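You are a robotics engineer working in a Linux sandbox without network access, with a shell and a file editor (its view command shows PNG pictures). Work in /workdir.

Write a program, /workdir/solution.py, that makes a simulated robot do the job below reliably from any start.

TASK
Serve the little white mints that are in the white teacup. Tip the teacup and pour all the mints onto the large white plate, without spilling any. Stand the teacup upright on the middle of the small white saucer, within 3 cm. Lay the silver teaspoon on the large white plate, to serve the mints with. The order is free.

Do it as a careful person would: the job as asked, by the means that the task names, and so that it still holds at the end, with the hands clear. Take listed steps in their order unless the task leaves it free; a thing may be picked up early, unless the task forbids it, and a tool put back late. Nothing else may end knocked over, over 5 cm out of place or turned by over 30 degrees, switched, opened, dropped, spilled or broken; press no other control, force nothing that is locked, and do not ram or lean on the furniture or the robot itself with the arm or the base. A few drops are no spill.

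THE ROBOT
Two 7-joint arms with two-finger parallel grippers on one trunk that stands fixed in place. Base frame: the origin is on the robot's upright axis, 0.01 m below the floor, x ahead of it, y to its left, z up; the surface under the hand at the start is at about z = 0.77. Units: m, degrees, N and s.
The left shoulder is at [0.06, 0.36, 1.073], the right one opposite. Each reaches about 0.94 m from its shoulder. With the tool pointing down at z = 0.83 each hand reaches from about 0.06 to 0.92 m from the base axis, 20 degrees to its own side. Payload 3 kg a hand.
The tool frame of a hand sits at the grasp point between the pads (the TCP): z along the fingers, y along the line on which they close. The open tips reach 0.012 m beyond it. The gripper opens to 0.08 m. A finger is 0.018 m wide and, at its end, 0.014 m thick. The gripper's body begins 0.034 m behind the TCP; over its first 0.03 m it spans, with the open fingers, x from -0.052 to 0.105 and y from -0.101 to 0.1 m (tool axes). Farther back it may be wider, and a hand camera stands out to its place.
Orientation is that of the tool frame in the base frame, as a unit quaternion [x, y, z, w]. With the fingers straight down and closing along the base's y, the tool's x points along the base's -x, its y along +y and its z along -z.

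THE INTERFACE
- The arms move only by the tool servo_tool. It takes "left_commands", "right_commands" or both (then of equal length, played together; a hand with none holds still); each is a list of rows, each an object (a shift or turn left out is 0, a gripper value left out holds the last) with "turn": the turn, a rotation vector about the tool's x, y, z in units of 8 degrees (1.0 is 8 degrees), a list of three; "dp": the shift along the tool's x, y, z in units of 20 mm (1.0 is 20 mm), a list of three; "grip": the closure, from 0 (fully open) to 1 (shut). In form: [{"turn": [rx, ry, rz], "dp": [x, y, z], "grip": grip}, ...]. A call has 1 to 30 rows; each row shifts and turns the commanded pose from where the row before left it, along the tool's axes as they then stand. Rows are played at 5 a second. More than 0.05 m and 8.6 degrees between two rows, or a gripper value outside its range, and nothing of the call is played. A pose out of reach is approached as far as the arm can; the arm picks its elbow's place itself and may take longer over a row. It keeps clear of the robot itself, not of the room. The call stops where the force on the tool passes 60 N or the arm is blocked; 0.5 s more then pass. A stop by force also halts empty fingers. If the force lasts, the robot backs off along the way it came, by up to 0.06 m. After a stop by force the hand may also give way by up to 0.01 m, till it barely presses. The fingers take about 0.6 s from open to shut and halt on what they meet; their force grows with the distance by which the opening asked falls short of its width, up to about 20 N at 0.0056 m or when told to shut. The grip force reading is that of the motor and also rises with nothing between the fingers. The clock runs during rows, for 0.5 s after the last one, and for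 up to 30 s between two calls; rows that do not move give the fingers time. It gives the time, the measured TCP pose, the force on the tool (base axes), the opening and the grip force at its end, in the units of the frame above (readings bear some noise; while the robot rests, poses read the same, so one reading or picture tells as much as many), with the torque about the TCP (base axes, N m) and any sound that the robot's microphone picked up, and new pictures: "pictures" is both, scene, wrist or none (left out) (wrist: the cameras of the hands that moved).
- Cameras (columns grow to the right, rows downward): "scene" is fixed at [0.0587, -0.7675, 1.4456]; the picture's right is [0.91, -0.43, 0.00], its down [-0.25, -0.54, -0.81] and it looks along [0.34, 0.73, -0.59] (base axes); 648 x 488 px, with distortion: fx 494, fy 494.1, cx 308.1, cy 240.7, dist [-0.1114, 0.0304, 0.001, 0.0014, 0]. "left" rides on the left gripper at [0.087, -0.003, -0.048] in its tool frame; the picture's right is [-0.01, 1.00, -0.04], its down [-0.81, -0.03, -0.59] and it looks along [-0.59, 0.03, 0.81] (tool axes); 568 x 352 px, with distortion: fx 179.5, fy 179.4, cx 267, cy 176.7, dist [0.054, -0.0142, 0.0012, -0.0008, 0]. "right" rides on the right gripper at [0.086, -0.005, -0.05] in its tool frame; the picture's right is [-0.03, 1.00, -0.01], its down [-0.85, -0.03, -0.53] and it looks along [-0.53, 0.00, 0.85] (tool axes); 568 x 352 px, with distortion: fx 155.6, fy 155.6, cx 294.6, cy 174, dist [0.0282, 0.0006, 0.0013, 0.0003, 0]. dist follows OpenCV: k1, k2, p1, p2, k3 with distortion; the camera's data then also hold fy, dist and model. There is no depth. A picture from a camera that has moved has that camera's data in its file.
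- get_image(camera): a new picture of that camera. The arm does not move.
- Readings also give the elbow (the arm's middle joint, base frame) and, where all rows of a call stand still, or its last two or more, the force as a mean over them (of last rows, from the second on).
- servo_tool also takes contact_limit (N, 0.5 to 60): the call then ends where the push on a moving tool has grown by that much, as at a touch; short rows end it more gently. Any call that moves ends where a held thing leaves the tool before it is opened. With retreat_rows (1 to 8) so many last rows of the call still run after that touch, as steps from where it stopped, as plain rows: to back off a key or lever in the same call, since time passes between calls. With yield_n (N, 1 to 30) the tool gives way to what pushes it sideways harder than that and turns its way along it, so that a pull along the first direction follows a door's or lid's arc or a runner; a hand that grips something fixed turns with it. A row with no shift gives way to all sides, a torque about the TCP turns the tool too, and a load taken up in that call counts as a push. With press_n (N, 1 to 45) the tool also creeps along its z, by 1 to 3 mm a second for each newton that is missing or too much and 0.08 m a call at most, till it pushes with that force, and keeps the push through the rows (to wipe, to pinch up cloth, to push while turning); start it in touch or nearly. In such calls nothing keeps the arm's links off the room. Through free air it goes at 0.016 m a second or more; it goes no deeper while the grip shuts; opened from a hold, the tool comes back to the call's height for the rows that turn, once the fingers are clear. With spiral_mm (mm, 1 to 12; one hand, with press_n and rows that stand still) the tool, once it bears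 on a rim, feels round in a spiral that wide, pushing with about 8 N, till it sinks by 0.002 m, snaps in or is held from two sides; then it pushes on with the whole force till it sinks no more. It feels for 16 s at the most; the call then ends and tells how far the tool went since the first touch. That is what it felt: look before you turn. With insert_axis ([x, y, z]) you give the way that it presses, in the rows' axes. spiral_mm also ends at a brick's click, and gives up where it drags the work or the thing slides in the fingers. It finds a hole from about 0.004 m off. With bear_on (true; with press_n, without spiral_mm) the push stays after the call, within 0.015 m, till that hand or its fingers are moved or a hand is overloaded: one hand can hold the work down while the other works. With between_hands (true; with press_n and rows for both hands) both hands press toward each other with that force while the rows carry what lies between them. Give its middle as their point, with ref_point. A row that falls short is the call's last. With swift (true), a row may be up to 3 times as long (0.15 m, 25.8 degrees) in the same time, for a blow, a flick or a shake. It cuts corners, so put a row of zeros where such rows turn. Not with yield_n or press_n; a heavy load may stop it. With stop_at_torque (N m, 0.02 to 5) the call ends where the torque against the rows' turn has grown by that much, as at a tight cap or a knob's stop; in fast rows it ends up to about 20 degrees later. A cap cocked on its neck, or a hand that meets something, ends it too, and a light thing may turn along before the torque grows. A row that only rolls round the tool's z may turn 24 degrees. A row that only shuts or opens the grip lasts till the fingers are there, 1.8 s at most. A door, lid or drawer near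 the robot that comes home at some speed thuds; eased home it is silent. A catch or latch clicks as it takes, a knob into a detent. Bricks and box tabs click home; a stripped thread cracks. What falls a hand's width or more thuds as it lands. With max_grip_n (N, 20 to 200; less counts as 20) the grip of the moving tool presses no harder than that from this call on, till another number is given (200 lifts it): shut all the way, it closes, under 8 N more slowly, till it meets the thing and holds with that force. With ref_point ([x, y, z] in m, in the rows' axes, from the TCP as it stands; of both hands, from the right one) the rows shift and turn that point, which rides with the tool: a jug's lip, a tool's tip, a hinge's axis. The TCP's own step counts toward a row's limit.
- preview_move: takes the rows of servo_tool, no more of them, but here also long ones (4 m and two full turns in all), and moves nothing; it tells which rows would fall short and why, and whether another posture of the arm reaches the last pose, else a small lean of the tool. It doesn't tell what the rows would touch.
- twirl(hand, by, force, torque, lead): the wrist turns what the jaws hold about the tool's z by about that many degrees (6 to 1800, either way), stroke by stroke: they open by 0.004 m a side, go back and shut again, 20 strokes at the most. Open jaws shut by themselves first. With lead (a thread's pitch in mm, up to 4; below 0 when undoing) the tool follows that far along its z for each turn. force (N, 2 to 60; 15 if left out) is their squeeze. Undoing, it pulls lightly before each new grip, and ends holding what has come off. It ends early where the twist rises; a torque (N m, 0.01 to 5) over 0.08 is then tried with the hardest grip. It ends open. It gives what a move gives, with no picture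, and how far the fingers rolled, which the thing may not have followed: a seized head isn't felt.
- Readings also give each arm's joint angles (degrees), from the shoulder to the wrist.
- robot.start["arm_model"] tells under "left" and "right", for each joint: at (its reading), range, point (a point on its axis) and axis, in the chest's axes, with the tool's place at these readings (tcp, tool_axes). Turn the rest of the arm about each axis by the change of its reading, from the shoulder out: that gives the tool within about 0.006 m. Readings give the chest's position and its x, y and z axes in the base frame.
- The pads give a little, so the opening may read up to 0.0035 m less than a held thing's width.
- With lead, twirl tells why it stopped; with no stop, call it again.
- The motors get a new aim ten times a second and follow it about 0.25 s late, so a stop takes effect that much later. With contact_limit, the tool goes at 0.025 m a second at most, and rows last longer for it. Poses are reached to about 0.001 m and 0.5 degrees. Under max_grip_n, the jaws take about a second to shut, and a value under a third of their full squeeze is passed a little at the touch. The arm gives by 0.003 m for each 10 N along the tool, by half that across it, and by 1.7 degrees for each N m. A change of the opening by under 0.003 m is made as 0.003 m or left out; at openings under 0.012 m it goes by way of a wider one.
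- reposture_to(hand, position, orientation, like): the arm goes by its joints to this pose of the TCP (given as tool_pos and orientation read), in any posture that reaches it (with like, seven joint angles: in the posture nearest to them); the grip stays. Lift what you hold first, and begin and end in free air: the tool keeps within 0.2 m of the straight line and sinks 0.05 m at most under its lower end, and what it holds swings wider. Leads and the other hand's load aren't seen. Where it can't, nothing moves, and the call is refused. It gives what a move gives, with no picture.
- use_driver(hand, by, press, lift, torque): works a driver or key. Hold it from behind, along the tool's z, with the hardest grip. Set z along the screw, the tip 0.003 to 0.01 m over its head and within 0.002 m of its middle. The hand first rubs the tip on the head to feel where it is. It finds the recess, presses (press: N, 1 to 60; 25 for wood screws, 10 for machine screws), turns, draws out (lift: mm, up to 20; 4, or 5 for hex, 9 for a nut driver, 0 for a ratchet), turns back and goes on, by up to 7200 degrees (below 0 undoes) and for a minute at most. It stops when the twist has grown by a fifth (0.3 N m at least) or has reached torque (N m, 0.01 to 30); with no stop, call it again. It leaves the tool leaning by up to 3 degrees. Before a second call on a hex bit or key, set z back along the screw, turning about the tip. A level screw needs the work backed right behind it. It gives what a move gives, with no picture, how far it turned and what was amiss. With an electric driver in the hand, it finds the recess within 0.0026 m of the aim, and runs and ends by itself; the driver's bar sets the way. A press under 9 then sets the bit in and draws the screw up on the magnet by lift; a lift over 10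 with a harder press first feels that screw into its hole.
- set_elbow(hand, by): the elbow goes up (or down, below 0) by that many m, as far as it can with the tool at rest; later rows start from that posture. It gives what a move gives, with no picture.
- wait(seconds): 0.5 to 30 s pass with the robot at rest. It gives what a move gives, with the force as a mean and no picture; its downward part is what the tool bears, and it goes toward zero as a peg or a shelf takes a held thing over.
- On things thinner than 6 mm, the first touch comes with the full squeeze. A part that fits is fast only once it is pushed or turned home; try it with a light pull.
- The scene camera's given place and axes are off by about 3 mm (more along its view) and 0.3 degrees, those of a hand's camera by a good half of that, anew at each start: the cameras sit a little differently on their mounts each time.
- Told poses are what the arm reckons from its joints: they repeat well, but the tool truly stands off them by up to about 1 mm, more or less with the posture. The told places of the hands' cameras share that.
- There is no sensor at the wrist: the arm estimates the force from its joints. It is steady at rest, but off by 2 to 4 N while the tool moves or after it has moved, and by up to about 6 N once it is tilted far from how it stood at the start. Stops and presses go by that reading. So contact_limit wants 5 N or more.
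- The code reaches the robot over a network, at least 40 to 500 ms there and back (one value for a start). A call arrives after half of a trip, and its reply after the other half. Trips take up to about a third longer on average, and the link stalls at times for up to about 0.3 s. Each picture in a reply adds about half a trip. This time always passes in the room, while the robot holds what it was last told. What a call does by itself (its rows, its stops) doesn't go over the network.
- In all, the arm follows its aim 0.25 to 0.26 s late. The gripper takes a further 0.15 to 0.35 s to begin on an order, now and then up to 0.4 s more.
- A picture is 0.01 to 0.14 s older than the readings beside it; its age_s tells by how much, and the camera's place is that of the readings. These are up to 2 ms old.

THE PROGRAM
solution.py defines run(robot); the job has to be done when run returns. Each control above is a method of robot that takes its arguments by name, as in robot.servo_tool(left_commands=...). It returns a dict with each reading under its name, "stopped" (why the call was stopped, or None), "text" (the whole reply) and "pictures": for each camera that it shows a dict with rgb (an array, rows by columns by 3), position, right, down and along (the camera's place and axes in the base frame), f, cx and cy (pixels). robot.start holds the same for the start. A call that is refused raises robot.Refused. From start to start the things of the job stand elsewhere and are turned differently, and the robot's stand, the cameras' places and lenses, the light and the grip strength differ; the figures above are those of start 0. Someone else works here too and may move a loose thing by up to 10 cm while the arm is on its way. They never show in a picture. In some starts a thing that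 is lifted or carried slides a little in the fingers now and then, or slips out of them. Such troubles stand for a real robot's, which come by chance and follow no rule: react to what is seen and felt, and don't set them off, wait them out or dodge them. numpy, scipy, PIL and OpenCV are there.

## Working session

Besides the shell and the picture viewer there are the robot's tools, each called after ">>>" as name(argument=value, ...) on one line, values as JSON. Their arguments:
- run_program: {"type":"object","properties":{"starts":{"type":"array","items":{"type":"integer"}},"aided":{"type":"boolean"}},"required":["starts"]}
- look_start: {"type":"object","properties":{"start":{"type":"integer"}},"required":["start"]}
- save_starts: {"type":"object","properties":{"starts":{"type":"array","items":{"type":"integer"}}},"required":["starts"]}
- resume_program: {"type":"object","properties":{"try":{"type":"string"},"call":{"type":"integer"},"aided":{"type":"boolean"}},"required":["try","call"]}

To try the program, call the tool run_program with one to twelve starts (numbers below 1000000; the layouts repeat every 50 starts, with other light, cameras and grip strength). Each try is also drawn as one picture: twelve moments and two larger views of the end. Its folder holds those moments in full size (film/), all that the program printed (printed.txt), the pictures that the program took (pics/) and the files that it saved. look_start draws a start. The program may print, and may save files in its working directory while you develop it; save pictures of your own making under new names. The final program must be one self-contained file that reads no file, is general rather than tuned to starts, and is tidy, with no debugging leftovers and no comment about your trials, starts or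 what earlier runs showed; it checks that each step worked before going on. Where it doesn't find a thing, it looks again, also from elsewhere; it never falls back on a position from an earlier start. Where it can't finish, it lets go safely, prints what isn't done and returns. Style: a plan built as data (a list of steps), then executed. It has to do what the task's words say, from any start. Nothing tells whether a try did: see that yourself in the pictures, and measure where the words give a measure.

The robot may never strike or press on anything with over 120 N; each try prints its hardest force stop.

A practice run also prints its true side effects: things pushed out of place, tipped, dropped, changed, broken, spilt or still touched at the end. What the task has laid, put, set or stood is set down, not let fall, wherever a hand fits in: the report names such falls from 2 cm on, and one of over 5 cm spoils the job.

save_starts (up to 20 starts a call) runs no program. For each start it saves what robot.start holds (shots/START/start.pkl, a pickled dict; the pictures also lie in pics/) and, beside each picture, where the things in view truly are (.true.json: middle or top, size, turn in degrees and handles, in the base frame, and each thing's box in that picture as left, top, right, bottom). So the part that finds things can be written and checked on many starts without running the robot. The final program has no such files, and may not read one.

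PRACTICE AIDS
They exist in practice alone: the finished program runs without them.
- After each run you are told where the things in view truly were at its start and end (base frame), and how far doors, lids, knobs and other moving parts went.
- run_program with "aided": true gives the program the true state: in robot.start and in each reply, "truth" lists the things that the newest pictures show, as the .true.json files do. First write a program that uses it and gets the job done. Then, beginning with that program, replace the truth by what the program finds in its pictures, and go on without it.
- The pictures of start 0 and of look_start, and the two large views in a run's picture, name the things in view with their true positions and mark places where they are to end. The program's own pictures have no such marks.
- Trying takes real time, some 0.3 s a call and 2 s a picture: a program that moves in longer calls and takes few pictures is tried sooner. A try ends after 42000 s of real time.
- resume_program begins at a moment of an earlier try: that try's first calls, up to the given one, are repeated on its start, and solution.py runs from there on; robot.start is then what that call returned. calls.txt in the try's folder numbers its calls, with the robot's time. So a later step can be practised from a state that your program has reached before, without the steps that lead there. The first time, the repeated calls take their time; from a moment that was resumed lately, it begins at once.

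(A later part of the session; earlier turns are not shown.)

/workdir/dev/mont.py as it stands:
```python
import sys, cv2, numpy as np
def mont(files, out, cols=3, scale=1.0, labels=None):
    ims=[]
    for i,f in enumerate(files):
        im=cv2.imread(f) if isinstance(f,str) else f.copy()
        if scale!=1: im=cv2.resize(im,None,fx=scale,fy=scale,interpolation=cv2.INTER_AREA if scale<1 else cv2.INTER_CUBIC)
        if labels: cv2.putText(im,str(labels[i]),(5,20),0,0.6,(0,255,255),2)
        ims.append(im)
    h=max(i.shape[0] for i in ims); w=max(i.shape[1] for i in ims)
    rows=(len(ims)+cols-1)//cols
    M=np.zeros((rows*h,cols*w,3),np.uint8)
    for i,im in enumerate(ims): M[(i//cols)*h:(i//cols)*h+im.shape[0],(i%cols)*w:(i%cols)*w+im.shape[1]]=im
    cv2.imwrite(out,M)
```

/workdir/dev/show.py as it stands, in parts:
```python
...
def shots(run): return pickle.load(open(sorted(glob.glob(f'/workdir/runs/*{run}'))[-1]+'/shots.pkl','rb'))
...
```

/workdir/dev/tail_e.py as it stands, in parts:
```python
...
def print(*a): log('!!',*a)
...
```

```bash
cd /workdir && cat src/p7*.py
```

```text
# ---------------------------------------------------------------- ways to grip, pour and set down

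# Each choice has a score that tells how good it is: from 0 down it can't be done.
# A grasp's `width` is the opening and its `seat` the thing's pose in the tool frame, once the fingers are shut.
Grasp = namedtuple("Grasp", "score hand kind pose opening width seat")
Setdown = namedtuple("Setdown", "score pose onto")
Pour = namedtuple("Pour", "score yaw outward lead")

HOVER, RELEASE = 0.045, 0.018
POURING_LEAN = 40
TILTS = np.r_[0:90:5, 90:130:0.5, [130] * 20]
PLATE_PROFILE = ([0.055, 0.092, 0.11, 0.14], [PLATE_FLOOR, DISH_RIM, DISH_RIM, 0])

# Where to pinch the spoon: places along it, skews and rolls of the hand, offsets to one side, and a cost.
# Close neighbours call for skew. The bowl stays askew in the fingers and the shoulder comes in line,
# but a stem that is taken far askew may roll on edge.
SPOON_PARTS = {
    "stem": ((0.01, 0.002, -0.004, -0.012, -0.024, -0.038), (0,), (-14, -7, 0, 7, 14), (0,), 0.0),
    "stem askew": ((0.01, 0.002, -0.004, -0.012, -0.024, -0.038), (-10, -5, 5, 10), (-14, -7, 0, 7, 14), (0,), 0.3),
    "bowl": ((0.039, 0.046, 0.051), range(-60, 61, 6), (0,), (-0.014, -0.007, 0, 0.007, 0.014), 0.25),
    "shoulder": ((0.022,), range(-50, 51, 5), (-12, -6, 0, 6, 12), (0,), 0.3),
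    "stem far askew": ((0.008, -0.004, -0.016, -0.03), range(-60, 61, 10), (0,), (-0.012, 0, 0.012), 1.5),
}


def best_of(choices):
    return max(choices, key=lambda choice: choice.score)


def rated(comfort, cost):
    """Ranks what is possible by comfort and cost, ahead of all that is not."""
    return np.where(comfort > 0, comfort * np.exp(-np.asarray(cost)), comfort)


def best_for(room, arms, grasps, uses):
    """The best grasp, scored together with what has to follow from it."""
    best = grasps[0]._replace(score=0)
    for grasp in sorted(grasps, key=lambda grasp: -grasp.score):
        for use in uses:
            if grasp.score > best.score:
                grasp = grasp._replace(score=grasp.score * use(room, arms[grasp.hand], grasp).score)
        best = best_of([best, grasp])
    return best


def load_of(grasp):
    return carried(grasp.seat, SHAPES[grasp.kind])


def cup_grasps(room, arm):
    """The best pinch of the cup's wall to either side of the lip, for each lean of the hand. To pour,
    the hand leans far back, so that it is still above the plate when the cup is tipped past level."""
    cup, opening = room.places["cup"], 0.032
    for side, lean in itertools.product((1, -1), (POURING_LEAN, 20, 0)):
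        pinch = (shift(-0.002, side * (CUP_RADIUS - 0.0022), CUP_HEIGHT - 0.009)
                 @ turn("x", -5 * side) @ turn("y", -lean) @ DOWN)
        lips = np.array([lip for lip in range(-180, 180, 5) if abs(wrap(lip + 90 * side)) >= 45])
        poses = np.array([cup @ turn("z", lip) @ pinch for lip in lips])
        comfort = room.comfort(arm, raised(poses, 0, HOVER, 2 * HOVER), opening, ignore=("cup",))
        scores = rated(comfort.min(1), np.interp(abs(lips), (20, 55, 90), (1, 0.1, 0)))
        pose = poses[scores.argmax()]
        yield Grasp(scores.max(), arm.name, "cup", pose, opening, 0.005, inv(pose) @ cup)


@functools.cache
def spoon_pinches(part, facing, lean):
    """The pinches of one part of a spoon at the origin, as {opening: [(cost, pose, width, seat)]}."""
    pinches = {}
    places, skews, rolls, asides, base_cost = SPOON_PARTS[part]
    for x, skew, roll, aside in itertools.product(places, skews, rolls, asides):
        attitude = turn("z", facing) @ turn("x", roll) @ turn("y", -lean) @ DOWN @ shift(z=-0.007)
        centred = shift(x, 0, 0.008) @ turn("z", skew) @ attitude
        seen = carried(inv(centred @ shift(y=aside)), SPOON_OUTLINE[0])
        opening = round(2 * abs(seen[abs(seen[:, 0]) < 0.012, 1]).max() + 0.02, 2)
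        tips_height = (opening / 2 + 0.014) * np.sin(np.radians(abs(roll)))
        if opening <= FULL_OPENING and tips_height < np.interp(x, *SPOON_STEM[:, ::2].T) - 0.0028:
            cost = base_cost + 10 * max(-x, 0) + (skew / 90)**2 + (roll / 22)**2 + (lean / 50)**2 + 15 * abs(aside)
            if part == "bowl":
                width, seat = np.ptp(seen[-SPOON_BOWL.shape[1]:, 1]), inv(centred)
            else:
                width, seat = 0.006, inv(shift(x, 0, 0.008) @ attitude)
            pinches.setdefault(opening, []).append((cost, centred @ shift(y=aside), width, seat))
    return pinches


def spoon_grasps(room, arm):
    """The best pinch of each part of the spoon, for each way that the hand faces and leans."""
    for way in itertools.product(SPOON_PARTS, (0, 180), range(-40, 21, 10)):
        grasps = []
        for opening, pinches in spoon_pinches(*way).items():
            costs, poses, widths, seats = zip(*pinches)
            poses = room.places["spoon"] @ poses
            scores = rated(room.comfort(arm, raised(poses, 0, HOVER), opening, ignore=("spoon",)).min(1), costs)
            best = scores.argmax()
            grasps.append(Grasp(scores[best], arm.name, "spoon", poses[best], opening, widths[best], seats[best]))
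        yield best_of(grasps)


def choose_setdown(room, arm, grasp, places, costs, onto=None):
    """The best of these poses for the held thing, as a pose of the tool."""
    poses = np.array(places) @ inv(grasp.seat)
    comfort = room.comfort(arm, raised(poses, 0, HOVER, 2 * HOVER), grasp.width + RELEASE, load_of(grasp),
                           (grasp.kind, onto))
    twist = abs(arm.posture(poses)[0] - arm.posture(grasp.pose)[0])[:, 6]
    scores = rated(comfort.min(1), costs + twist / 1500)
    return Setdown(scores.max(), poses[scores.argmax()], onto)


def choose_stand(room, arm, grasp):
    middle = room.places["saucer"] @ shift(z=PLATE_FLOOR)
    return choose_setdown(room, arm, grasp, [middle @ turn("z", yaw) for yaw in range(0, 360, 10)], 0, "saucer")


def choose_lay(room, arm, grasp):
    """The best place for the spoon on the plate, with the fingers and the spoon beside the mints."""
    middle = room.places["plate"] @ shift(z=PLATE_FLOOR + 0.002)
    places = np.array([middle @ turn("z", around) @ shift(along, aside) for around in range(0, 360, 15)
                       for aside in (-0.044, -0.034, -0.024, -0.012, 0.012, 0.024, 0.034, 0.044)
                       for along in (-0.01, 0, 0.01)])
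    reach = (grasp.width + RELEASE) / 2 + 0.012
    fingers = carried(places @ inv(grasp.seat), box((-0.009, 0.009), (-reach, reach), (0.01, 0.01), 0.01))
    spoon = carried(places, SHAPES["spoon"])
    costs = 0
    for points, weight, room_for_them in ((spoon, 1.5, 0.076), (fingers, 2.5, 0.07)):
        nearest = gap(points[:, :, None], room.mints["plate"]).min(2, initial=1)
        costs += weight * np.clip(1.2 - nearest / 0.012, 0, 1).mean(1)
        costs += 30 * np.maximum(gap(points, middle[:3, 3]).max(1) - room_for_them, 0)
    return choose_setdown(room, arm, grasp, places, costs, "plate")


def choose_aside(room, arm, grasp, near=None):
    """A free spot for the held thing between the things of the job, in reach of both hands."""
    corners = np.array([place[:3, 3] for place in room.places.values()])
    shares = np.array([s for s in itertools.product(range(9), repeat=len(corners)) if sum(s) == 8]) / 8
    spots = np.c_[shares @ corners[:, :2], np.full(len(shares), room.table)]
    free = room.clearance(spots[:, None] + [0, 0, 0.01], (grasp.kind,))
    farthest = np.maximum(gap(spots, arm.shoulder), gap(spots, arm.other_shoulder))
    costs = 15 * np.maximum(0.15 - free, 0) + 8 * np.maximum(farthest - 0.65, 0)
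    if near is not None:
        costs += 10 * gap(spots, near)
    options = [(shift(*spots[i]) @ turn("z", yaw), costs[i])
               for i in np.argsort(costs)[:50] for yaw in range(0, 360, 20)]
    return choose_setdown(room, arm, grasp, *zip(*options))


def tipping(arm, grasp, outward, lead):
    """Tool poses, one for each of TILTS, that tip the cup toward +x with its lip close over a plate at the
    origin. The lip circles, so that the mints lie flat in a band on the `outward` side and leave room for
    the spoon. The upright cup stands off by `lead` the same way, and comes in before the mints slide."""
    cup = grasp.seat @ turn("z", bearing(-grasp.seat[0]))
    poses = []
    for count, tilt in enumerate(TILTS):
        circling = heading(18 * count) * [0.009, 0.028, 0] * np.interp(tilt, (90, 95), (0, 1))
        lip = carried(turn("z", outward), circling + [0.019 + np.interp(tilt, (40, 85), (lead, 0)), 0, 0])[0]
        pose = shift(*lip) @ shift(-0.014) @ turn("y", tilt) @ shift(-CUP_RADIUS, 0, -CUP_HEIGHT) @ inv(cup)
        rises = []
        for points, margin in ((load_of(grasp), np.interp(tilt, (40, 80), (0.024, 0.012))), (arm.body, 0.008)):
            points = carried(pose, points)
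            rises.append((np.interp(gap(points, (0, 0)), *PLATE_PROFILE) + margin - points[:, 2]).max())
        poses.append(shift(z=max(rises)) @ pose)
    return np.array(poses)


def choose_pour(room, arm, grasp):
    """The best way to tip the cup over the plate; none counts that would pour from high up."""
    choices, yaws = [Pour(-1, 0, 0, 0)], range(0, 360, 10)
    for lead, outward in itertools.product((0, 0.05, 0.1), range(0, 360, 45)):
        poses = tipping(arm, grasp, outward, lead)[np.r_[0:18:2, 18:100:13, 100:len(TILTS):5]]
        fall = carried(poses[-4:] @ grasp.seat, CUP_BODY)[..., 2].min(1).mean() - PLATE_FLOOR
        if fall < 0.055:
            poses = np.array([room.places["plate"] @ turn("z", yaw) @ poses for yaw in yaws])
            comfort = room.comfort(arm, poses, grasp.width, load_of(grasp), ("cup", "plate"))
            scores = rated(comfort.min(1), 2 * lead + 25 * max(fall - 0.035, 0) + 1 - comfort.mean(1))
            choices.append(Pour(scores.max(), yaws[scores.argmax()], outward, lead))
    return best_of(choices)
```

```bash
cd /workdir && cat src/p8*.py; cat dev/tail_e.py dev/ed.py dev/show.py
```

```text
# ---------------------------------------------------------------- the job

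SURVEY = {
    "left": [(0.42, 0.36), (0.42, 0.18), (0.40, 0.0), (0.54, 0.05), (0.60, 0.18), (0.62, 0.36),
             (0.84, 0.32), (0.86, 0.17), (0.80, 0.02)],
    "right": [(0.42, -0.13), (0.40, -0.31), (0.38, -0.49), (0.58, -0.47), (0.62, -0.30), (0.58, -0.13),
              (0.82, -0.12), (0.84, -0.28), (0.80, -0.44)],
}
SURVEY_HEIGHTS = (1.12, 1.09, 1.16)
PARKED = {"left": shift(0.36, 0.62, 1.12) @ turn("z", 40) @ DOWN,
          "right": shift(0.36, -0.62, 1.12) @ turn("z", -40) @ DOWN}
GRASPS = {"cup": cup_grasps, "spoon": spoon_grasps}
FLOOR_RADII = {"cup": 0.022, "plate": 0.082}
CLOSE_UP = 0.75       # the zoom for things that are very near the camera
MOST_SLIDE = 0.012    # a cup that has slid further in the fingers is taken anew


class Job:
    """The actions and checks of the plan, and what the robot knows between them."""

    def __init__(self, robot):
        self.rig = Rig(robot)
        self.arms = self.rig.arms
        self.survey_heights = itertools.cycle(SURVEY_HEIGHTS)
        self.room = None
        self.held = None
        self.poured = False

    # -------- moving about

    def go(self, hand, goal):
        """Takes a hand to a pose on a clear way, after the other one has made room."""
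        for other in set(HANDS) - {hand}:
            self.park(other)
        self.travel(hand, goal)

    def travel(self, hand, goal):
        holding = self.held and self.held.hand == hand
        carrying = (load_of(self.held), (self.held.kind,)) if holding else ()
        way = self.room.path(self.arms[hand], self.rig.pose(hand), goal, self.rig.opening(hand), *carrying)
        if holding:
            self.held.carry(way)
        else:
            self.rig.follow(hand, way)

    def park(self, hand):
        if not self.rig.is_at(hand, PARKED[hand]):
            self.travel(hand, PARKED[hand])

    def clear_hands(self):
        for hand in sorted(HANDS, key=lambda hand: -self.rig.pose(hand)[2, 3]):
            self.park(hand)

    # -------- looking

    def survey(self):
        """Looks over the whole table with both hands' cameras, each time from another height."""
        views, height = [], next(self.survey_heights)
        self.rig.play({hand: [{"grip": 0}] for hand in HANDS})
        for eyes in zip(*SURVEY.values()):
            aims = {hand: self.arms[hand].looking_from((*eye, height)) for hand, eye in zip(SURVEY, eyes)}
            reason = self.rig.play({hand: self.rig.rows(hand, self.arms[hand].route([self.rig.pose(hand), aim, aim]))
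                                    for hand, aim in aims.items()})
            if reason:
                raise Trouble(reason)
            views += map(self.rig.view, HANDS)
        table = self.room.table if self.room else table_height(views)
        scans = [Scan(views, TABLE, table + level) for level in (LEVELS if self.room else LEVELS[:1])]
        places = dict(self.room.places) if self.room else {}
        for kind in BULK:
            pose = find(kind, scans)
            if pose is not None:
                places[kind] = pose
            elif kind not in places:
                raise Trouble(f"the {kind} is not to be seen")
        if not self.room:
            table = np.median([places[kind][2, 3] for kind in (*DISHES, "cup")])
        self.room = Room(table, places, obstacle_heights(scans[0], scans[0].round_things(), places))

    def locate(self, *kinds):
        """Looks closely at where the first of these things was, and finds them all there."""
        place = self.room.places[kinds[0]][:3, 3]
        arm = min(self.arms.values(), key=lambda arm: gap(place, arm.shoulder))
        views = []
        for around in (135, -135, -45, 45):
            eye = place + [0, 0, 0.25] + 0.065 * heading(arm.bearing_to(place) + around)
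            self.go(arm.name, arm.looking_from(eye))
            self.rig.grip(arm.name, FULL_OPENING)
            views.append(self.rig.view(arm.name))
        scans = [Scan(views, Grid.around(place, 0.2), self.room.table + level, doubt=0.5) for level in LEVELS]
        for kind in kinds:
            pose = find(kind, scans)
            if pose is None:
                raise Trouble(f"the {kind} is not where it was")
            self.room.put(kind, pose)
            if kind in FLOOR_RADII:
                self.room.mints[kind] = find_mints(views, pose[:3, 3] + [0, 0, 0.01], FLOOR_RADII[kind])

    def still_there(self, kind, hand):
        """Whether a thing that the hand has come close to is where it was; if not, notes where it is."""
        view = self.rig.view(hand, load_of(self.held) if self.held else None, zoom=CLOSE_UP)
        offset = offset_seen(view, kind, self.room.places[kind])
        if offset is None:
            raise Trouble(f"the {kind} is not where it was")
        if gap(offset, (0, 0)) > LEEWAY:
            self.room.put(kind, shift(*offset) @ self.room.places[kind])
        return gap(offset, (0, 0)) <= LEEWAY

    # -------- taking and setting down

    def take_for(self, kind, *uses):
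        """Takes a thing in a way that suits what follows. Where no way does, it first moves it to a free spot."""
        for may_move in (True, False):
            self.locate(kind)
            grasps = [grasp for arm in self.arms.values() for grasp in GRASPS[kind](self.room, arm)]
            fitting = best_for(self.room, self.arms, grasps, uses)
            if not may_move or fitting.score > 0.15 * best_of(grasps).score:
                break
            self.take(best_of(grasps))
            self.set_down(choose_aside)
        self.take(fitting)

    def take(self, grasp):
        if grasp.score <= 0:
            raise Trouble(f"no hand can get at the {grasp.kind}")
        hand = grasp.hand
        self.rig.grip(hand, grasp.opening)
        self.go(hand, shift(z=HOVER) @ grasp.pose)
        if not self.still_there(grasp.kind, hand):
            raise Trouble(f"the {grasp.kind} has moved")
        if grasp.kind == "spoon":
            self.rig.touch_down(hand, grasp.pose, 0.011)
        else:
            self.rig.move(hand, grasp.pose, step=0.005, contact_limit=8)
        self.rig.grip(hand, 0)
        self.held = Hold(self.rig, grasp)
        self.rig.lift(hand, CARRY_HEIGHT)
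        self.held.check(look=True)
        if not 0.4 < self.held.width / grasp.width < 2:
            raise Trouble(f"the {grasp.kind} lies awry in the fingers")

    def choose(self, how, *more):
        choice = how(self.room, self.arms[self.held.hand], self.held, *more)
        if choice.score <= 0:
            raise Trouble(f"there is no room to handle the {self.held.kind}")
        return choice

    def set_down(self, how, *more):
        hand = self.held.hand
        for _ in range(3):
            choice = self.choose(how, *more)
            self.go(hand, shift(z=0.035) @ choice.pose)
            if not choice.onto or self.still_there(choice.onto, hand):
                break
        else:
            raise Trouble(f"the {choice.onto} is not where it was")
        self.held.check(look=True)
        self.rig.touch_down(hand, choice.pose, 0.016)
        self.release()

    def release(self):
        hand, kind = self.held.hand, self.held.kind
        self.room.put(kind, self.rig.pose(hand) @ self.held.seat)
        self.rig.grip(hand, max(self.rig.opening(hand), self.held.width) + RELEASE)
        self.held = None
        self.rig.lift(hand, HOVER)

    def let_go(self):
        """Frees the hand: what it still holds is set down on the nearest free spot."""
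        if self.held and self.held.is_lost():
            self.release()
        elif self.held:
            self.held.most_slide = np.inf
            self.set_down(choose_aside, (self.rig.pose(self.held.hand) @ self.held.seat)[:3, 3])

    def start_afresh(self):
        if self.room:
            self.let_go()
            self.clear_hands()
            self.survey()

    # -------- actions

    def take_cup_to_pour(self):
        self.take_for("cup", choose_stand, choose_pour)

    def take_cup_to_stand(self):
        self.take_for("cup", choose_stand)

    def take_spoon(self):
        self.locate("plate")
        self.take_for("spoon", choose_lay)

    def pour(self):
        """Tips the cup over the plate and, whatever happens, brings it upright again there."""
        hold, way = self.held, self.choose(choose_pour)
        frame = self.room.places["plate"] @ turn("z", way.yaw)

        def poses():
            return frame @ tipping(self.arms[hold.hand], hold, way.outward, way.lead)

        self.go(hold.hand, poses()[0])
        try:
            hold.carry(poses()[TILTS <= 40])
            if not self.still_there("plate", hold.hand):
                raise Trouble("the plate has moved")
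            for stage in in_parts(np.nonzero(TILTS > 40)[0], 11):
                hold.check(look=True)
                self.rig.move(hold.hand, *poses()[stage], step=0.012)
            self.poured = True
        finally:
            if not hold.is_lost():
                tilt = np.degrees(np.arccos(np.clip((self.rig.pose(hold.hand) @ hold.seat)[2, 2], -1, 1)))
                back = poses()[(TILTS <= 90) & (TILTS <= tilt)][::-1]
                self.rig.move(hold.hand, *shift(z=0.015) @ [self.rig.pose(hold.hand), *back], step=0.01, swing=5.5)

    def stand_cup(self):
        self.set_down(choose_stand)

    def lay_spoon(self):
        self.set_down(choose_lay)

    # -------- checks

    def knows_the_table(self):
        return self.room is not None

    def cup_is_empty(self):
        if self.poured:
            self.locate("cup")
        return self.poured and not len(self.room.mints["cup"])

    def rests_on(self, kind, dish, within):
        def is_near():
            return gap(self.room.places[kind][:3, 3], self.room.places[dish][:3, 3]) < within

        if is_near():
            self.locate(dish, kind)
        return is_near()

    def cup_is_on_saucer(self):
        return self.rests_on("cup", "saucer", 0.022)

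    def spoon_is_on_plate(self):
        return self.rests_on("spoon", "plate", 0.062)

    def hands_are_clear(self):
        return not self.held and all(self.rig.is_at(hand, PARKED[hand]) for hand in HANDS)


class Hold:
    """A grasp once the fingers are shut: keeps track of how the thing sits in them."""

    def __init__(self, rig, grasp):
        self.rig = rig
        self.hand, self.kind, self.pose, self.seat = grasp.hand, grasp.kind, grasp.pose, grasp.seat
        self.width = rig.opening(self.hand)
        self.slide, self.most_slide = np.zeros(3), MOST_SLIDE
        self.camera_error = self.seen_offset(np.zeros(3)) if self.kind == "cup" else None

    def seen_offset(self, camera_error):
        view = self.rig.view(self.hand, zoom=CLOSE_UP)
        return cup_offset(view, self.rig.pose(self.hand), shift(*camera_error) @ self.seat)

    def is_lost(self):
        return self.rig.opening(self.hand) < 0.0007

    def check(self, look=False):
        """Feels that the thing is still held; looks at the cup if asked or if the fingers have moved."""
        if self.is_lost():
            raise Trouble(f"the {self.kind} is not in the hand")
        if self.kind == "cup" and (look or abs(self.rig.opening(self.hand) - self.width) > 0.00025):
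            self.width = self.rig.opening(self.hand)
            offset = self.seen_offset(self.camera_error) * [1, 0, 1]
            if norm(offset) > 0.003:
                self.seat, self.slide = shift(*offset) @ self.seat, self.slide + offset
            if norm(self.slide) > self.most_slide:
                raise Trouble("the cup has slid in the fingers")

    def carry(self, poses):
        for part in in_parts(poses, 4):
            self.rig.follow(self.hand, part)
            self.check()


# ---------------------------------------------------------------- the plan

Step = namedtuple("Step", "goal actions is_done")

PLAN = [
    Step("find the things on the table", [Job.survey], Job.knows_the_table),
    Step("pour all the mints onto the plate", [Job.take_cup_to_pour, Job.pour, Job.stand_cup], Job.cup_is_empty),
    Step("stand the cup on the middle of the saucer", [Job.take_cup_to_stand, Job.stand_cup], Job.cup_is_on_saucer),
    Step("lay the spoon on the plate", [Job.take_spoon, Job.lay_spoon], Job.spoon_is_on_plate),
    Step("clear the hands", [Job.let_go, Job.clear_hands], Job.hands_are_clear),
]
ATTEMPTS = 6


def carry_out(step, job, failures):
    """Does a step until its check holds; after a failure it puts down what it holds and looks anew."""
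    failed = False
    for attempt in range(ATTEMPTS + 1):
        try:
            if failed or job.held:
                job.start_afresh()
            failed = False
            if step.is_done(job):
                return True
            for action in step.actions if attempt < ATTEMPTS else ():
                action(job)
        except failures as failure:
            print(f"Trying to {step.goal}: {failure}")
            failed = True
    return False


def run(robot):
    job = Job(robot)
    for step in PLAN:
        possible = step is PLAN[0] or job.knows_the_table()
        done = possible and carry_out(step, job, (Trouble, robot.Refused))
        print(f"{'Done' if done else 'NOT done'}: {step.goal}.")


import pickle, time, traceback, builtins, inspect
np.set_printoptions(suppress=True,linewidth=200,precision=3,legacy='1.25')
LOG=open('log.txt','w')
def log(*a): builtins.print(*a,file=LOG,flush=True)
def print(*a): log('!!',*a)
class Spy:
    def __init__(s,robot):
        s.r=robot; s.start=robot.start; s.Refused=robot.Refused; s.T={}; s.shots=[]; s.last=robot.start; s.job=None; s.off=None; s.mint=None; s.note(robot.start)
    def note(s,rep):
        for t in rep.get('truth') or []:
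            n=t['name']
            if 'mint' in n and t!=s.mint: s.mint=t; log('   mint',t)
            if 'centre' in t and 'foot_top_z' in t:
                o=s.T.get(n); H=s.job and s.job.held; held=H and H.kind in n
                if held:
                    P=s.job.rig.pose(H.hand)@H.seat; off=((inv(P)@[*t['centre'],1])[:3]*1000-([13,0,31] if 'cup' in n else [0,0,7])).round()
                    if s.off is None or norm(off-s.off)>2.5: s.off=off; log('   HELD',rep['clock'],n,off,'tilt',t.get('tilt'),'planned',round(np.degrees(np.arccos(min(1,P[2,2])))),'op',s.job.rig.opening(H.hand))
                    s.T[n]=t
                elif not o: s.T[n]=t
                elif n not in('mug','lid') and (gap(o['centre'],t['centre'])>.004 or abs(o.get('tilt',0)-t.get('tilt',0))>20 or abs(wrap(o['yaw']-t['yaw']))>5):
                    log('   MOVED',rep['clock'],n,o['centre'],o['yaw'],'->',t['centre'],t['yaw'],t.get('tilt')); s.T[n]=t
        if not (s.job and s.job.held): s.off=None
    def servo_tool(s,**k):
        r=s.last=s.r.servo_tool(**k); hs=[h for h in HANDS if h+'_commands' in k]
        if len(hs)==1:
            h=hs[0]; log(' %6.1f'%r['clock'],h[0],len(k[h+'_commands']),np.array(r[h+'_tool_pos']),'F',r[h+'_wrist_force'],'op',r[h+'_opening'],'q',np.round(r[h+'_joint angles']).astype(int),('stop '+r['stopped'][:110]) if r['stopped'] else '',r.get('sound') or '')
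        s.job.rig.readings=r; s.note(r)
        return r
    def get_image(s,camera):
        r=s.r.get_image(camera=camera); p=dict(r['pictures'][camera]); j=s.job
        tag='/'.join(f.function for f in inspect.stack(0)[2:9][::-1] if f.function[0] not in '<_' and f.function not in('run','carry_out','logged'))
        p.update(hand=camera,clock=s.last['clock'],tool=j.rig.pose(camera),opening=j.rig.opening(camera),truth=dict(s.T),tag=tag,held=j.held and (j.held.kind,j.held.seat),places=j.room and dict(j.room.places),table=j.room and j.room.table); s.shots.append(p)
        return r
    def __getattr__(s,n): return getattr(s.r,n)
def _watch(owner,name,show):
    f=owner[name] if isinstance(owner,dict) else getattr(owner,name)
    def logged(*a,**k):
        if not show: log('==',name,*[getattr(x,'__name__',x) for x in a[1:] if isinstance(x,str) or callable(x)])
        r=f(*a,**k)
        if show: log('   #',name,show(r,*a))
        return r
    owner.__setitem__(name,logged) if isinstance(owner,dict) else setattr(owner,name,logged)
G=globals()
for n in('locate','take_for','set_down','start_afresh'): _watch(Job,n,None)
_watch(G,'find',lambda r,k,s:(k,None if r is None else (r[:3,3],round(bearing(r[:3,0])))))
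_watch(Scan,'spoon',lambda r,s:round(float(r[1]),2))
_watch(G,'offset_seen',lambda r,v,k,p:(k,r if r is None else (r*1000).round()))
_watch(G,'cup_offset',lambda r,*a:(r*1000).round())
_watch(G,'find_mints',lambda r,*a:len(r))
_watch(G,'best_for',lambda g,r,a,gs,u:(g.hand,g.kind,round(float(g.score),2),round(float(best_of(gs).score),2),'w',round(g.width,3),'o',g.opening,'x',round(inv(g.seat)[0,3],3)))
_watch(Job,'choose',lambda c,j,how,*a:(how.__name__,round(float(c.score),2),c[1:] if how is choose_pour else ''))
_run,_init=run,Job.__init__
def __init__(self,robot): robot.job=self; self.held=None; _init(self,robot)
Job.__init__=__init__
def run(robot):
    spy=Spy(robot)
    try: _run(spy)
    except Exception: log(traceback.format_exc()); builtins.print(traceback.format_exc()[-200:])
    pickle.dump(spy.shots,open('shots.pkl','wb'))
def sub(f,a,b,cnt=1):
    f='/workdir/src/'+[x for x in sorted(__import__('os').listdir('/workdir/src')) if x.startswith(f)][0]
    s=open(f).read(); assert a in s,(f,a); open(f,'w').write(s.replace(a,b,cnt))
def between(f,a,b,new):
    f='/workdir/src/'+[x for x in sorted(__import__('os').listdir('/workdir/src')) if x.startswith(f)][0]
    s=open(f).read(); i=s.index(a); j=s.index(b,i) if b else len(s); open(f,'w').write(s[:i]+new+s[j:])
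import pickle,sys,glob
from mont import *
def shots(run): return pickle.load(open(sorted(glob.glob(f'/workdir/runs/*{run}'))[-1]+'/shots.pkl','rb'))
if __name__=='__main__':
    S=[s for r in sys.argv[1].split(',') for s in shots(r) if any(k in s['tag'] for k in sys.argv[2].split(','))]
    if len(sys.argv)>4: S=eval('S['+sys.argv[4]+']')
    mont([s['rgb'][...,::-1] for s in S],'/workdir/tmp/a.jpg',3 if len(S)<10 else 4,float(sys.argv[3]) if len(sys.argv)>3 else 1,[s['tag'][-30:] for s in S])
```

```bash
cd /workdir && ls runs | tail -12 && cat dev/t6.py dev/t8.py | head -90; for r in runs/*018*; do echo $r; grep -E '!!|MOVED|HELD|cup_offset|find_mints' $r/log.txt | cut -c1-170; done
```

```text
011_start111
011_start114
012_start111
013_start111
014_start107
015_start105
016_start105
017_start105
017_start157
018_start100
018_start103
018_start111
from sol import *; from show import *
np.set_printoptions(suppress=True,linewidth=200,precision=3)
NAME={'cup':'teacup','plate':'side plate','saucer':'saucer','spoon':'teaspoon'}
def true_pose(s,kind):
    t=s['truth'][NAME[kind]]; P=shift(*t['centre'][:2],t['foot_top_z'][0])@turn('z',t['yaw'])
    return P@shift(-.013) if kind=='cup' else P
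if __name__=='__main__':
    ims=[]
    for r in ['009_start107','011_start101','011_start106','011_start111']:
        S=[s for s in shots(r) if 'confirm' in s['tag']]
        for s in S[:3]:
            v=View(s,s['tool'],s['opening']); P=true_pose(s,'cup') if not s['held'] else s['tool']@s['held'][5]
            px=v.project(carried(P,lathe(CUP_PROFILE,48)))
            im=v.rgb[...,::-1].copy(); cv2.polylines(im,[cv2.convexHull(px.astype(np.int32))],True,(0,0,255),1)
            c=px.mean(0).astype(int); x=max(c[0]-220,0); ims.append(im[100:500,x:x+440])
            if not s['held']: print(r,(s['places']['cup'][:3,3]-P[:3,3])*1000,s['truth']['teacup']['size'])
    mont(ims,'../tmp/a.jpg',4,1)
from t7 import *
rng=np.random.default_rng(0)
BODY=lathe(CUP_PROFILE,36)
def outline(v,kind,P):
    if kind=='cup': return silhouette(v,carried(P,BODY))
    if kind=='spoon': return carried(P,np.hstack([SPOON_SIDES,SPOON_BOWL]))
    return carried(P,ring(*ROUND_THINGS[kind][0][0]))
def look(v,kind,P,R=.008): return search(lambda *d:support([v],outline(v,kind,shift(*d)@P),False),[(-R,R)]*3)
if __name__=='__main__':
  for zoom in (.5,.75):
    out={}
    for r in RUNS:
        S=[s for s in shots(r) if 'confirm' in s['tag']]; seen={}
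        for s in S:
            t=s['tag']; kind='cup' if 'take_cup' in t else 'spoon' if 'take/' in t else 'saucer' if 'stand' in t else 'plate' if 'take_spoon' not in t else None
            if not kind: continue
            i=seen[t]=seen.get(t,-1)+1
            if i>(1 if 'pour/c' in t else 0): continue
            v=V(s,s['held'] and carried(s['held'][5],BODY*1.06 if s['held'][2]=='cup' else SHAPES['spoon']),zoom=zoom); P=s['places'][kind]
            o,sc=look(v,kind,P)
            neg=[max(look(v,kind,shift(*d*heading(a))@P)[1] for a in rng.uniform(0,360)+np.arange(4)*90.) for d in(.025,.06)]
            out.setdefault((t[-26:],i),[]).append('%.2f(%.2f %.2f)'%(sc,*neg))
    for k,v in out.items(): print(zoom,k,*v)
runs/018_start100
!! Done: find the things on the table.
   # find_mints 6
   # cup_offset [-1. -4.  1.]
   HELD 140.4 teacup [-3.  0. -3.] tilt 3 planned 0 op 0.0053
   # cup_offset [ 1. -1.  0.]
   # cup_offset [ 1. -0.  3.]
   # cup_offset [-0. -2.  0.]
   # cup_offset [-1. -1.  2.]
   # cup_offset [-2. -1.  2.]
   HELD 173.3 teacup [-5. -2. -2.] tilt 94 planned 101 op 0.0046
   # cup_offset [-4. -0.  7.]
   HELD 177.3 teacup [-2.  4. -0.] tilt 97 planned 107 op 0.0046
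   # cup_offset [-2.  0.  3.]
   HELD 185.0 teacup [-4.  2. -1.] tilt 7 planned 15 op 0.004
!! Trying to pour all the mints onto the plate: the cup has slid in the fingers
   # cup_offset [-7.  0.  9.]
   HELD 190.8 teacup [ 2. 11.  1.] tilt 22 planned 0 op 0.004
   # cup_offset [-1. -1.  1.]
   HELD 203.3 teacup [ 0. 11. -1.] tilt 23 planned 0 op 0.0038
   HELD 205.1 teacup [ 3.  9. -3.] tilt 0 planned 0 op 0.0219
   # find_mints 8
   # cup_offset [-1. -4.  0.]
   HELD 345.0 teacup [-3.  1. -2.] tilt 3 planned 0 op 0.0046
   # cup_offset [ 0. -0.  0.]
   # cup_offset [-0. -2.  2.]
   # cup_offset [ 0. -1.  2.]
   # cup_offset [ 1. -2.  1.]
   # cup_offset [ 1. -1.  1.]
   # cup_offset [ 1. -1.  1.]
   # cup_offset [ 1. -1.  1.]
   # cup_offset [ 1. -1.  0.]
   # cup_offset [ 4. -5. -7.]
   HELD 392.5 teacup [-8. -6. -5.] tilt 129 planned 129 op 0.0045
   # cup_offset [-3. -1.  9.]
   HELD 394.5 teacup [-3.  1. -1.] tilt 128 planned 129 op 0.0045
!! Trying to pour all the mints onto the plate: stopped in row 2 (right hand): the arm was blocked (forearm on something outside); the commanded pose is now the measured 
   # cup_offset [-0. -0.  1.]
   # find_mints 0
   # cup_offset [-3. -4.  0.]
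   HELD 559.8 teacup [-1.  3. -2.] tilt 4 planned 1 op 0.0046
   # cup_offset [ 2. -1.  1.]
   # cup_offset [ 4. -2.  0.]
   HELD 571.0 teacup [-3.  3.  1.] tilt 4 planned 0 op 0.0043
   # cup_offset [-0. -2. -0.]
   # cup_offset [  9.  -4. -16.]
   HELD 589.2 teacup [-20.   2.  -6.] tilt 8 planned 5 op 0.0043
!! Trying to pour all the mints onto the plate: the cup has slid in the fingers
   # cup_offset [-1. -4. -0.]
   HELD 606.9 teacup [-22.   2.  -8.] tilt 0 planned 0 op 0.0222
   # find_mints 0
   MOVED 736.3 teacup [0.497, -0.135, 0.801] -120.0 -> [0.549, -0.072, 0.801] -120.0 0
!! Trying to pour all the mints onto the plate: the cup is not where it was
   # find_mints 0
   # cup_offset [-8. -6.  3.]
   HELD 887.4 teacup [-2.  2. -2.] tilt 3 planned 0 op 0.0042
   # cup_offset [ 1. -1.  1.]
   # cup_offset [ 3.  0. -1.]
   # cup_offset [ 5.  0. -1.]
   HELD 913.4 teacup [-9.  3.  2.] tilt 96 planned 96 op 0.0042
   MOVED 913.4 side plate [0.346, -0.34, 0.78] 55.0 -> [0.346, -0.332, 0.78] 57.0 0
   # cup_offset [0. 0. 1.]
   MOVED 917.2 side plate [0.346, -0.332, 0.78] 57.0 -> [0.348, -0.348, 0.78] 58.0 0
   # cup_offset [0. 0. 0.]
   # cup_offset [ 0.  0. -0.]
   # cup_offset [ 0.  0. -0.]
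   # cup_offset [-0.  1. -0.]
   # cup_offset [-7. -1.  2.]
   HELD 936.7 teacup [-2.  3. -1.] tilt 128 planned 129 op 0.0042
   # cup_offset [ 0. -1.  0.]
   # cup_offset [-0. -1.  0.]
   # cup_offset [-1. -1.  1.]
   # find_mints 0
!! Done: pour all the mints onto the plate.
   # find_mints 0
!! Done: stand the cup on the middle of the saucer.
   # find_mints 34
   MOVED 1156.2 teaspoon [0.715, 0.135, 0.777] 102.0 -> [0.711, 0.129, 0.777] 107.0 7
   HELD 1157.6 teaspoon [-1. -1.  1.] tilt 7 planned 0 op 0.0294
   # find_mints 39
!! Done: lay the spoon on the plate.
!! Done: clear the hands.
runs/018_start103
!! Done: find the things on the table.
   # find_mints 5
   # cup_offset [ 1. -3.  0.]
   HELD 133.2 teacup [-3.  1. -5.] tilt 3 planned 0 op 0.005
   # cup_offset [ 1. -2.  0.]
   # cup_offset [ 2. -2.  0.]
   # cup_offset [ 1. -1.  1.]
   # cup_offset [ 1. -2.  1.]
   # cup_offset [ 1. -2.  1.]
   # cup_offset [ 2. -1. -2.]
   # cup_offset [-0. -0.  3.]
   HELD 176.8 teacup [-4.  0. -2.] tilt 118 planned 118 op 0.005
   # cup_offset [-1. -1. -0.]
   # cup_offset [-1. -1. -0.]
   # cup_offset [-0. -0. -1.]
   # cup_offset [ 0. -1. -3.]
   HELD 193.9 teacup [-5. -1. -5.] tilt 130 planned 130 op 0.005
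   # cup_offset [-0. -0.  3.]
   HELD 219.1 teacup [-4.  0. -2.] tilt 3 planned 0 op 0.005
   # find_mints 0
!! Done: pour all the mints onto the plate.
   # find_mints 0
!! Done: stand the cup on the middle of the saucer.
   # find_mints 20
   MOVED 369.5 teaspoon [0.836, 0.124, 0.76] 75.0 -> [0.837, 0.124, 0.763] 76.0 102
   HELD 371.0 teaspoon [ 1. -3. -1.] tilt 101 planned 0 op 0.0018
!! Trying to lay the spoon on the plate: the spoon lies awry in the fingers
   HELD 417.6 teaspoon [ 2. -6. -5.] tilt 4 planned 0 op 0.0198
   # find_mints 19
   MOVED 636.8 teaspoon [0.596, -0.011, 0.76] 152.0 -> [0.59, 0.002, 0.763] 168.0 83
   HELD 638.3 teaspoon [10. -3.  1.] tilt 83 planned 0 op 0.0018
!! Trying to lay the spoon on the plate: the spoon lies awry in the fingers
   HELD 671.6 teaspoon [11. -4. -2.] tilt 13 planned 0 op 0.0198
   # find_mints 20
   HELD 897.5 teaspoon [-5. -1. -2.] tilt 9 planned 0 op 0.0054
   # find_mints 22
!! Done: lay the spoon on the plate.
!! Done: clear the hands.
runs/018_start111
!! Done: find the things on the table.
   # find_mints 6
   # cup_offset [-1. -0. -1.]
   HELD 105.2 teacup [-1.  2. -3.] tilt 4 planned 0 op 0.0049
   # cup_offset [ 1. -1.  1.]
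   # cup_offset [ 2. -2.  1.]
   # cup_offset [ 2. -1.  1.]
   # cup_offset [ 2. -1.  1.]
   # cup_offset [ 2. -1.  1.]
   # cup_offset [ 1. -1.  2.]
   # cup_offset [ 2. -1.  1.]
   # cup_offset [ 2. -1.  1.]
   # cup_offset [ 2. -1.  2.]
   # cup_offset [ 2. -1.  1.]
   # cup_offset [ 2. -1.  1.]
   # cup_offset [ 2. -2.  0.]
   HELD 185.8 teacup [-2.  4. -5.] tilt 0 planned 0 op 0.0229
   # find_mints 2
   # find_mints 1
   # cup_offset [-5. -1.  3.]
   HELD 295.4 teacup [-1.  2. -4.] tilt 3 planned 0 op 0.0042
   # cup_offset [ 2. -2.  0.]
   # cup_offset [ 3. -3. -0.]
   HELD 325.9 teacup [-3.  2. -6.] tilt 87 planned 91 op 0.0042
   # cup_offset [ 4. -2.  3.]
   HELD 329.2 teacup [-4.  2. -1.] tilt 93 planned 96 op 0.0042
   # cup_offset [ 0. -2.  0.]
   # cup_offset [-0. -2.  0.]
   # cup_offset [ 0. -2. -0.]
   # cup_offset [-0. -3.  0.]
   # cup_offset [-0. -2.  0.]
   # cup_offset [-1. -2.  1.]
   # cup_offset [-1. -2.  1.]
   # cup_offset [-0. -1.  0.]
   # cup_offset [-0. -1.  2.]
   # find_mints 0
!! Done: pour all the mints onto the plate.
   # find_mints 0
!! Done: stand the cup on the middle of the saucer.
   # find_mints 29
   HELD 553.9 teaspoon [-4.  2.  3.] tilt 0 planned 0 op 0.0283
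   HELD 558.2 teaspoon [-4.  5.  2.] tilt 1 planned 0 op 0.0277
   HELD 565.2 teaspoon [-4.  7.  0.] tilt 3 planned 0 op 0.0274
   HELD 644.6 teaspoon [-3.  0.  1.] tilt 6 planned 0 op 0.0047
   HELD 647.6 teaspoon [-11.  -1. -27.] tilt 6 planned 0 op 0.0
!! Trying to lay the spoon on the plate: stopped in row 4 (right hand): the held thing left the tool; the commanded pose is now the measured one
   # find_mints 30
   HELD 788.6 teaspoon [-1.  0.  2.] tilt 11 planned 0 op 0.0044
   HELD 804.7 teaspoon [-4.  7.  1.] tilt 13 planned 0 op 0.0224
   # find_mints 32
!! Done: lay the spoon on the plate.
!! Done: clear the hands.
```

```bash
cd /workdir/dev && cat t7.py mont.py | head -50 && cat > t13.py <<'E'
from t6 import *
S=[s for s in shots('018_start100') if 'seen_offset' in s['tag']]
for i,s in enumerate(S): print(i,s['clock'],s['opening'],s['truth']['teacup'].get('tilt'),s['tag'][-40:])
print(S[3]['truth']['teacup'])
mont([S[i]['rgb'][60:,120:470,::-1] for i in (1,4,6,7,8,9,20,25,26,27,31,32)],'../tmp/a.jpg',4,1.2,[str(i) for i in (1,4,6,7,8,9,20,25,26,27,31,32)])
E
python t13.py
```

```text
from t6 import *
import time,sol
def V(s,load=None,**k): return View(s,[carried(s['tool'],b) for b in [PALM,*finger_blocks(s['opening'])]+([] if load is None else [load])],**k)
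def silhouette(view,points,count=60):
    pixels=view.project(points).astype(np.float32)
    order=cv2.convexHull(pixels,returnPoints=False)[:,0]; order=np.r_[order,order[0]]
    run=np.r_[0,np.cumsum(norm(np.diff(pixels[order],axis=0),axis=1))]
    at=(np.arange(count)+[[0],[.1]])*run[-1]/count
    return np.stack([np.interp(at,run,c) for c in points[order].T],-1)
RUNS=['009_start107','011_start100','011_start101','011_start103','011_start106','011_start109','011_start111','011_start114']
def search(score,spans):
    r=optimize.differential_evolution(lambda v:-score(*v),spans,seed=0,popsize=12,maxiter=25,polish=False,x0=np.zeros(len(spans)))
    return r.x,-r.fun
if __name__=='__main__':
    items=[]
    for r in RUNS:
        for s in [s for s in shots(r) if 'take/confirm' in s['tag'] and 'cup' in s['tag']]:
            items.append((r,V(s,zoom=.6),true_pose(s,'cup')))
    zs=[0,.012,.022,.034,.046,.0612]; prof=np.array([.021,.029,.036,.040,.0418,.043])
    for it in range(3):
        B=lathe(zip(prof,zs),36); offs=[]
        for r,v,P in items:
            t=time.time(); o,sc=search(lambda *d:support([v],silhouette(v,carried(P,B)+d),False),[(-.008,.008)]*3); offs.append(o)
            if it==2: print(r,o*1000,round(sc,2),round(time.time()-t,2))
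        def tot(*p):
            B=lathe(zip([*p[:5],.043],zs[:5]+[p[5]]),36)
            return np.mean([support([v],silhouette(v,carried(P,B)+o),False) for (r,v,P),o in zip(items,offs)])
        p,sc=refine(tot,[*prof[:5],zs[5]],[.001]*6); prof[:5]=p[:5]; zs[5]=p[5]; print(p*1000,sc)
import sys, cv2, numpy as np
def mont(files, out, cols=3, scale=1.0, labels=None):
    ims=[]
    for i,f in enumerate(files):
        im=cv2.imread(f) if isinstance(f,str) else f.copy()
        if scale!=1: im=cv2.resize(im,None,fx=scale,fy=scale,interpolation=cv2.INTER_AREA if scale<1 else cv2.INTER_CUBIC)
        if labels: cv2.putText(im,str(labels[i]),(5,20),0,0.6,(0,255,255),2)
        ims.append(im)
    h=max(i.shape[0] for i in ims); w=max(i.shape[1] for i in ims)
    rows=(len(ims)+cols-1)//cols
    M=np.zeros((rows*h,cols*w,3),np.uint8)
    for i,im in enumerate(ims): M[(i//cols)*h:(i//cols)*h+im.shape[0],(i%cols)*w:(i%cols)*w+im.shape[1]]=im
    cv2.imwrite(out,M)
0 138.2 0.0054 0 ke_cup_to_pour/take_for/take/seen_offset
1 140.4 0.0053 3 _to_pour/take_for/take/check/seen_offset
2 151.8 0.005 3 pour/go/travel/carry/check/seen_offset
3 160.1 0.005 39 pour/check/seen_offset
4 165.6 0.005 88 pour/check/seen_offset
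5 169.4 0.005 93 pour/check/seen_offset
6 173.3 0.0046 94 pour/check/seen_offset
7 177.3 0.0046 97 pour/check/seen_offset
8 188.3 0.004 22 t_down/go/travel/carry/check/seen_offset
9 196.8 0.0038 23 afresh/let_go/set_down/check/seen_offset
10 342.8 0.0048 0 ke_cup_to_pour/take_for/take/seen_offset
11 345.0 0.0046 3 _to_pour/take_for/take/check/seen_offset
12 359.9 0.0045 40 pour/check/seen_offset
13 365.4 0.0045 90 pour/check/seen_offset
14 369.3 0.0045 95 pour/check/seen_offset
15 373.1 0.0045 101 pour/check/seen_offset
16 377.2 0.0045 107 pour/check/seen_offset
17 381.0 0.0045 112 pour/check/seen_offset
18 384.8 0.0045 118 pour/check/seen_offset
19 388.6 0.0045 123 pour/check/seen_offset
20 392.5 0.0045 129 pour/check/seen_offset
21 413.8 0.0045 4 afresh/let_go/set_down/check/seen_offset
22 556.8 0.005 0 ke_cup_to_pour/take_for/take/seen_offset
23 559.8 0.0046 4 _to_pour/take_for/take/check/seen_offset
24 568.7 0.0043 4 pour/go/travel/carry/check/seen_offset
25 576.0 0.0043 42 pour/check/seen_offset
26 581.5 0.0043 92 pour/check/seen_offset
27 598.9 0.0043 4 afresh/let_go/set_down/check/seen_offset
28 885.2 0.0045 0 ke_cup_to_pour/take_for/take/seen_offset
29 887.4 0.0042 3 _to_pour/take_for/take/check/seen_offset
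30 903.5 0.0042 40 pour/check/seen_offset
31 909.4 0.0042 90 pour/check/seen_offset
32 913.4 0.0042 96 pour/check/seen_offset
33 917.2 0.0042 101 pour/check/seen_offset
34 921.1 0.0042 107 pour/check/seen_offset
35 925.0 0.0042 112 pour/check/seen_offset
36 929.0 0.0042 118 pour/check/seen_offset
37 932.9 0.0042 123 pour/check/seen_offset
38 936.7 0.0042 128 pour/check/seen_offset
39 940.6 0.0042 130 pour/check/seen_offset
40 972.4 0.0042 3 stand_cup/set_down/check/seen_offset
{'name': 'teacup', 'centre': [0.443, -0.434, 0.843], 'size': [0.112, 0.086, 0.062], 'yaw': -161.0, 'tilt': 39, 'foot_top_z': [0.778, 0.907], 'handles': [[0.396, -0.444, 0.866]]}
```

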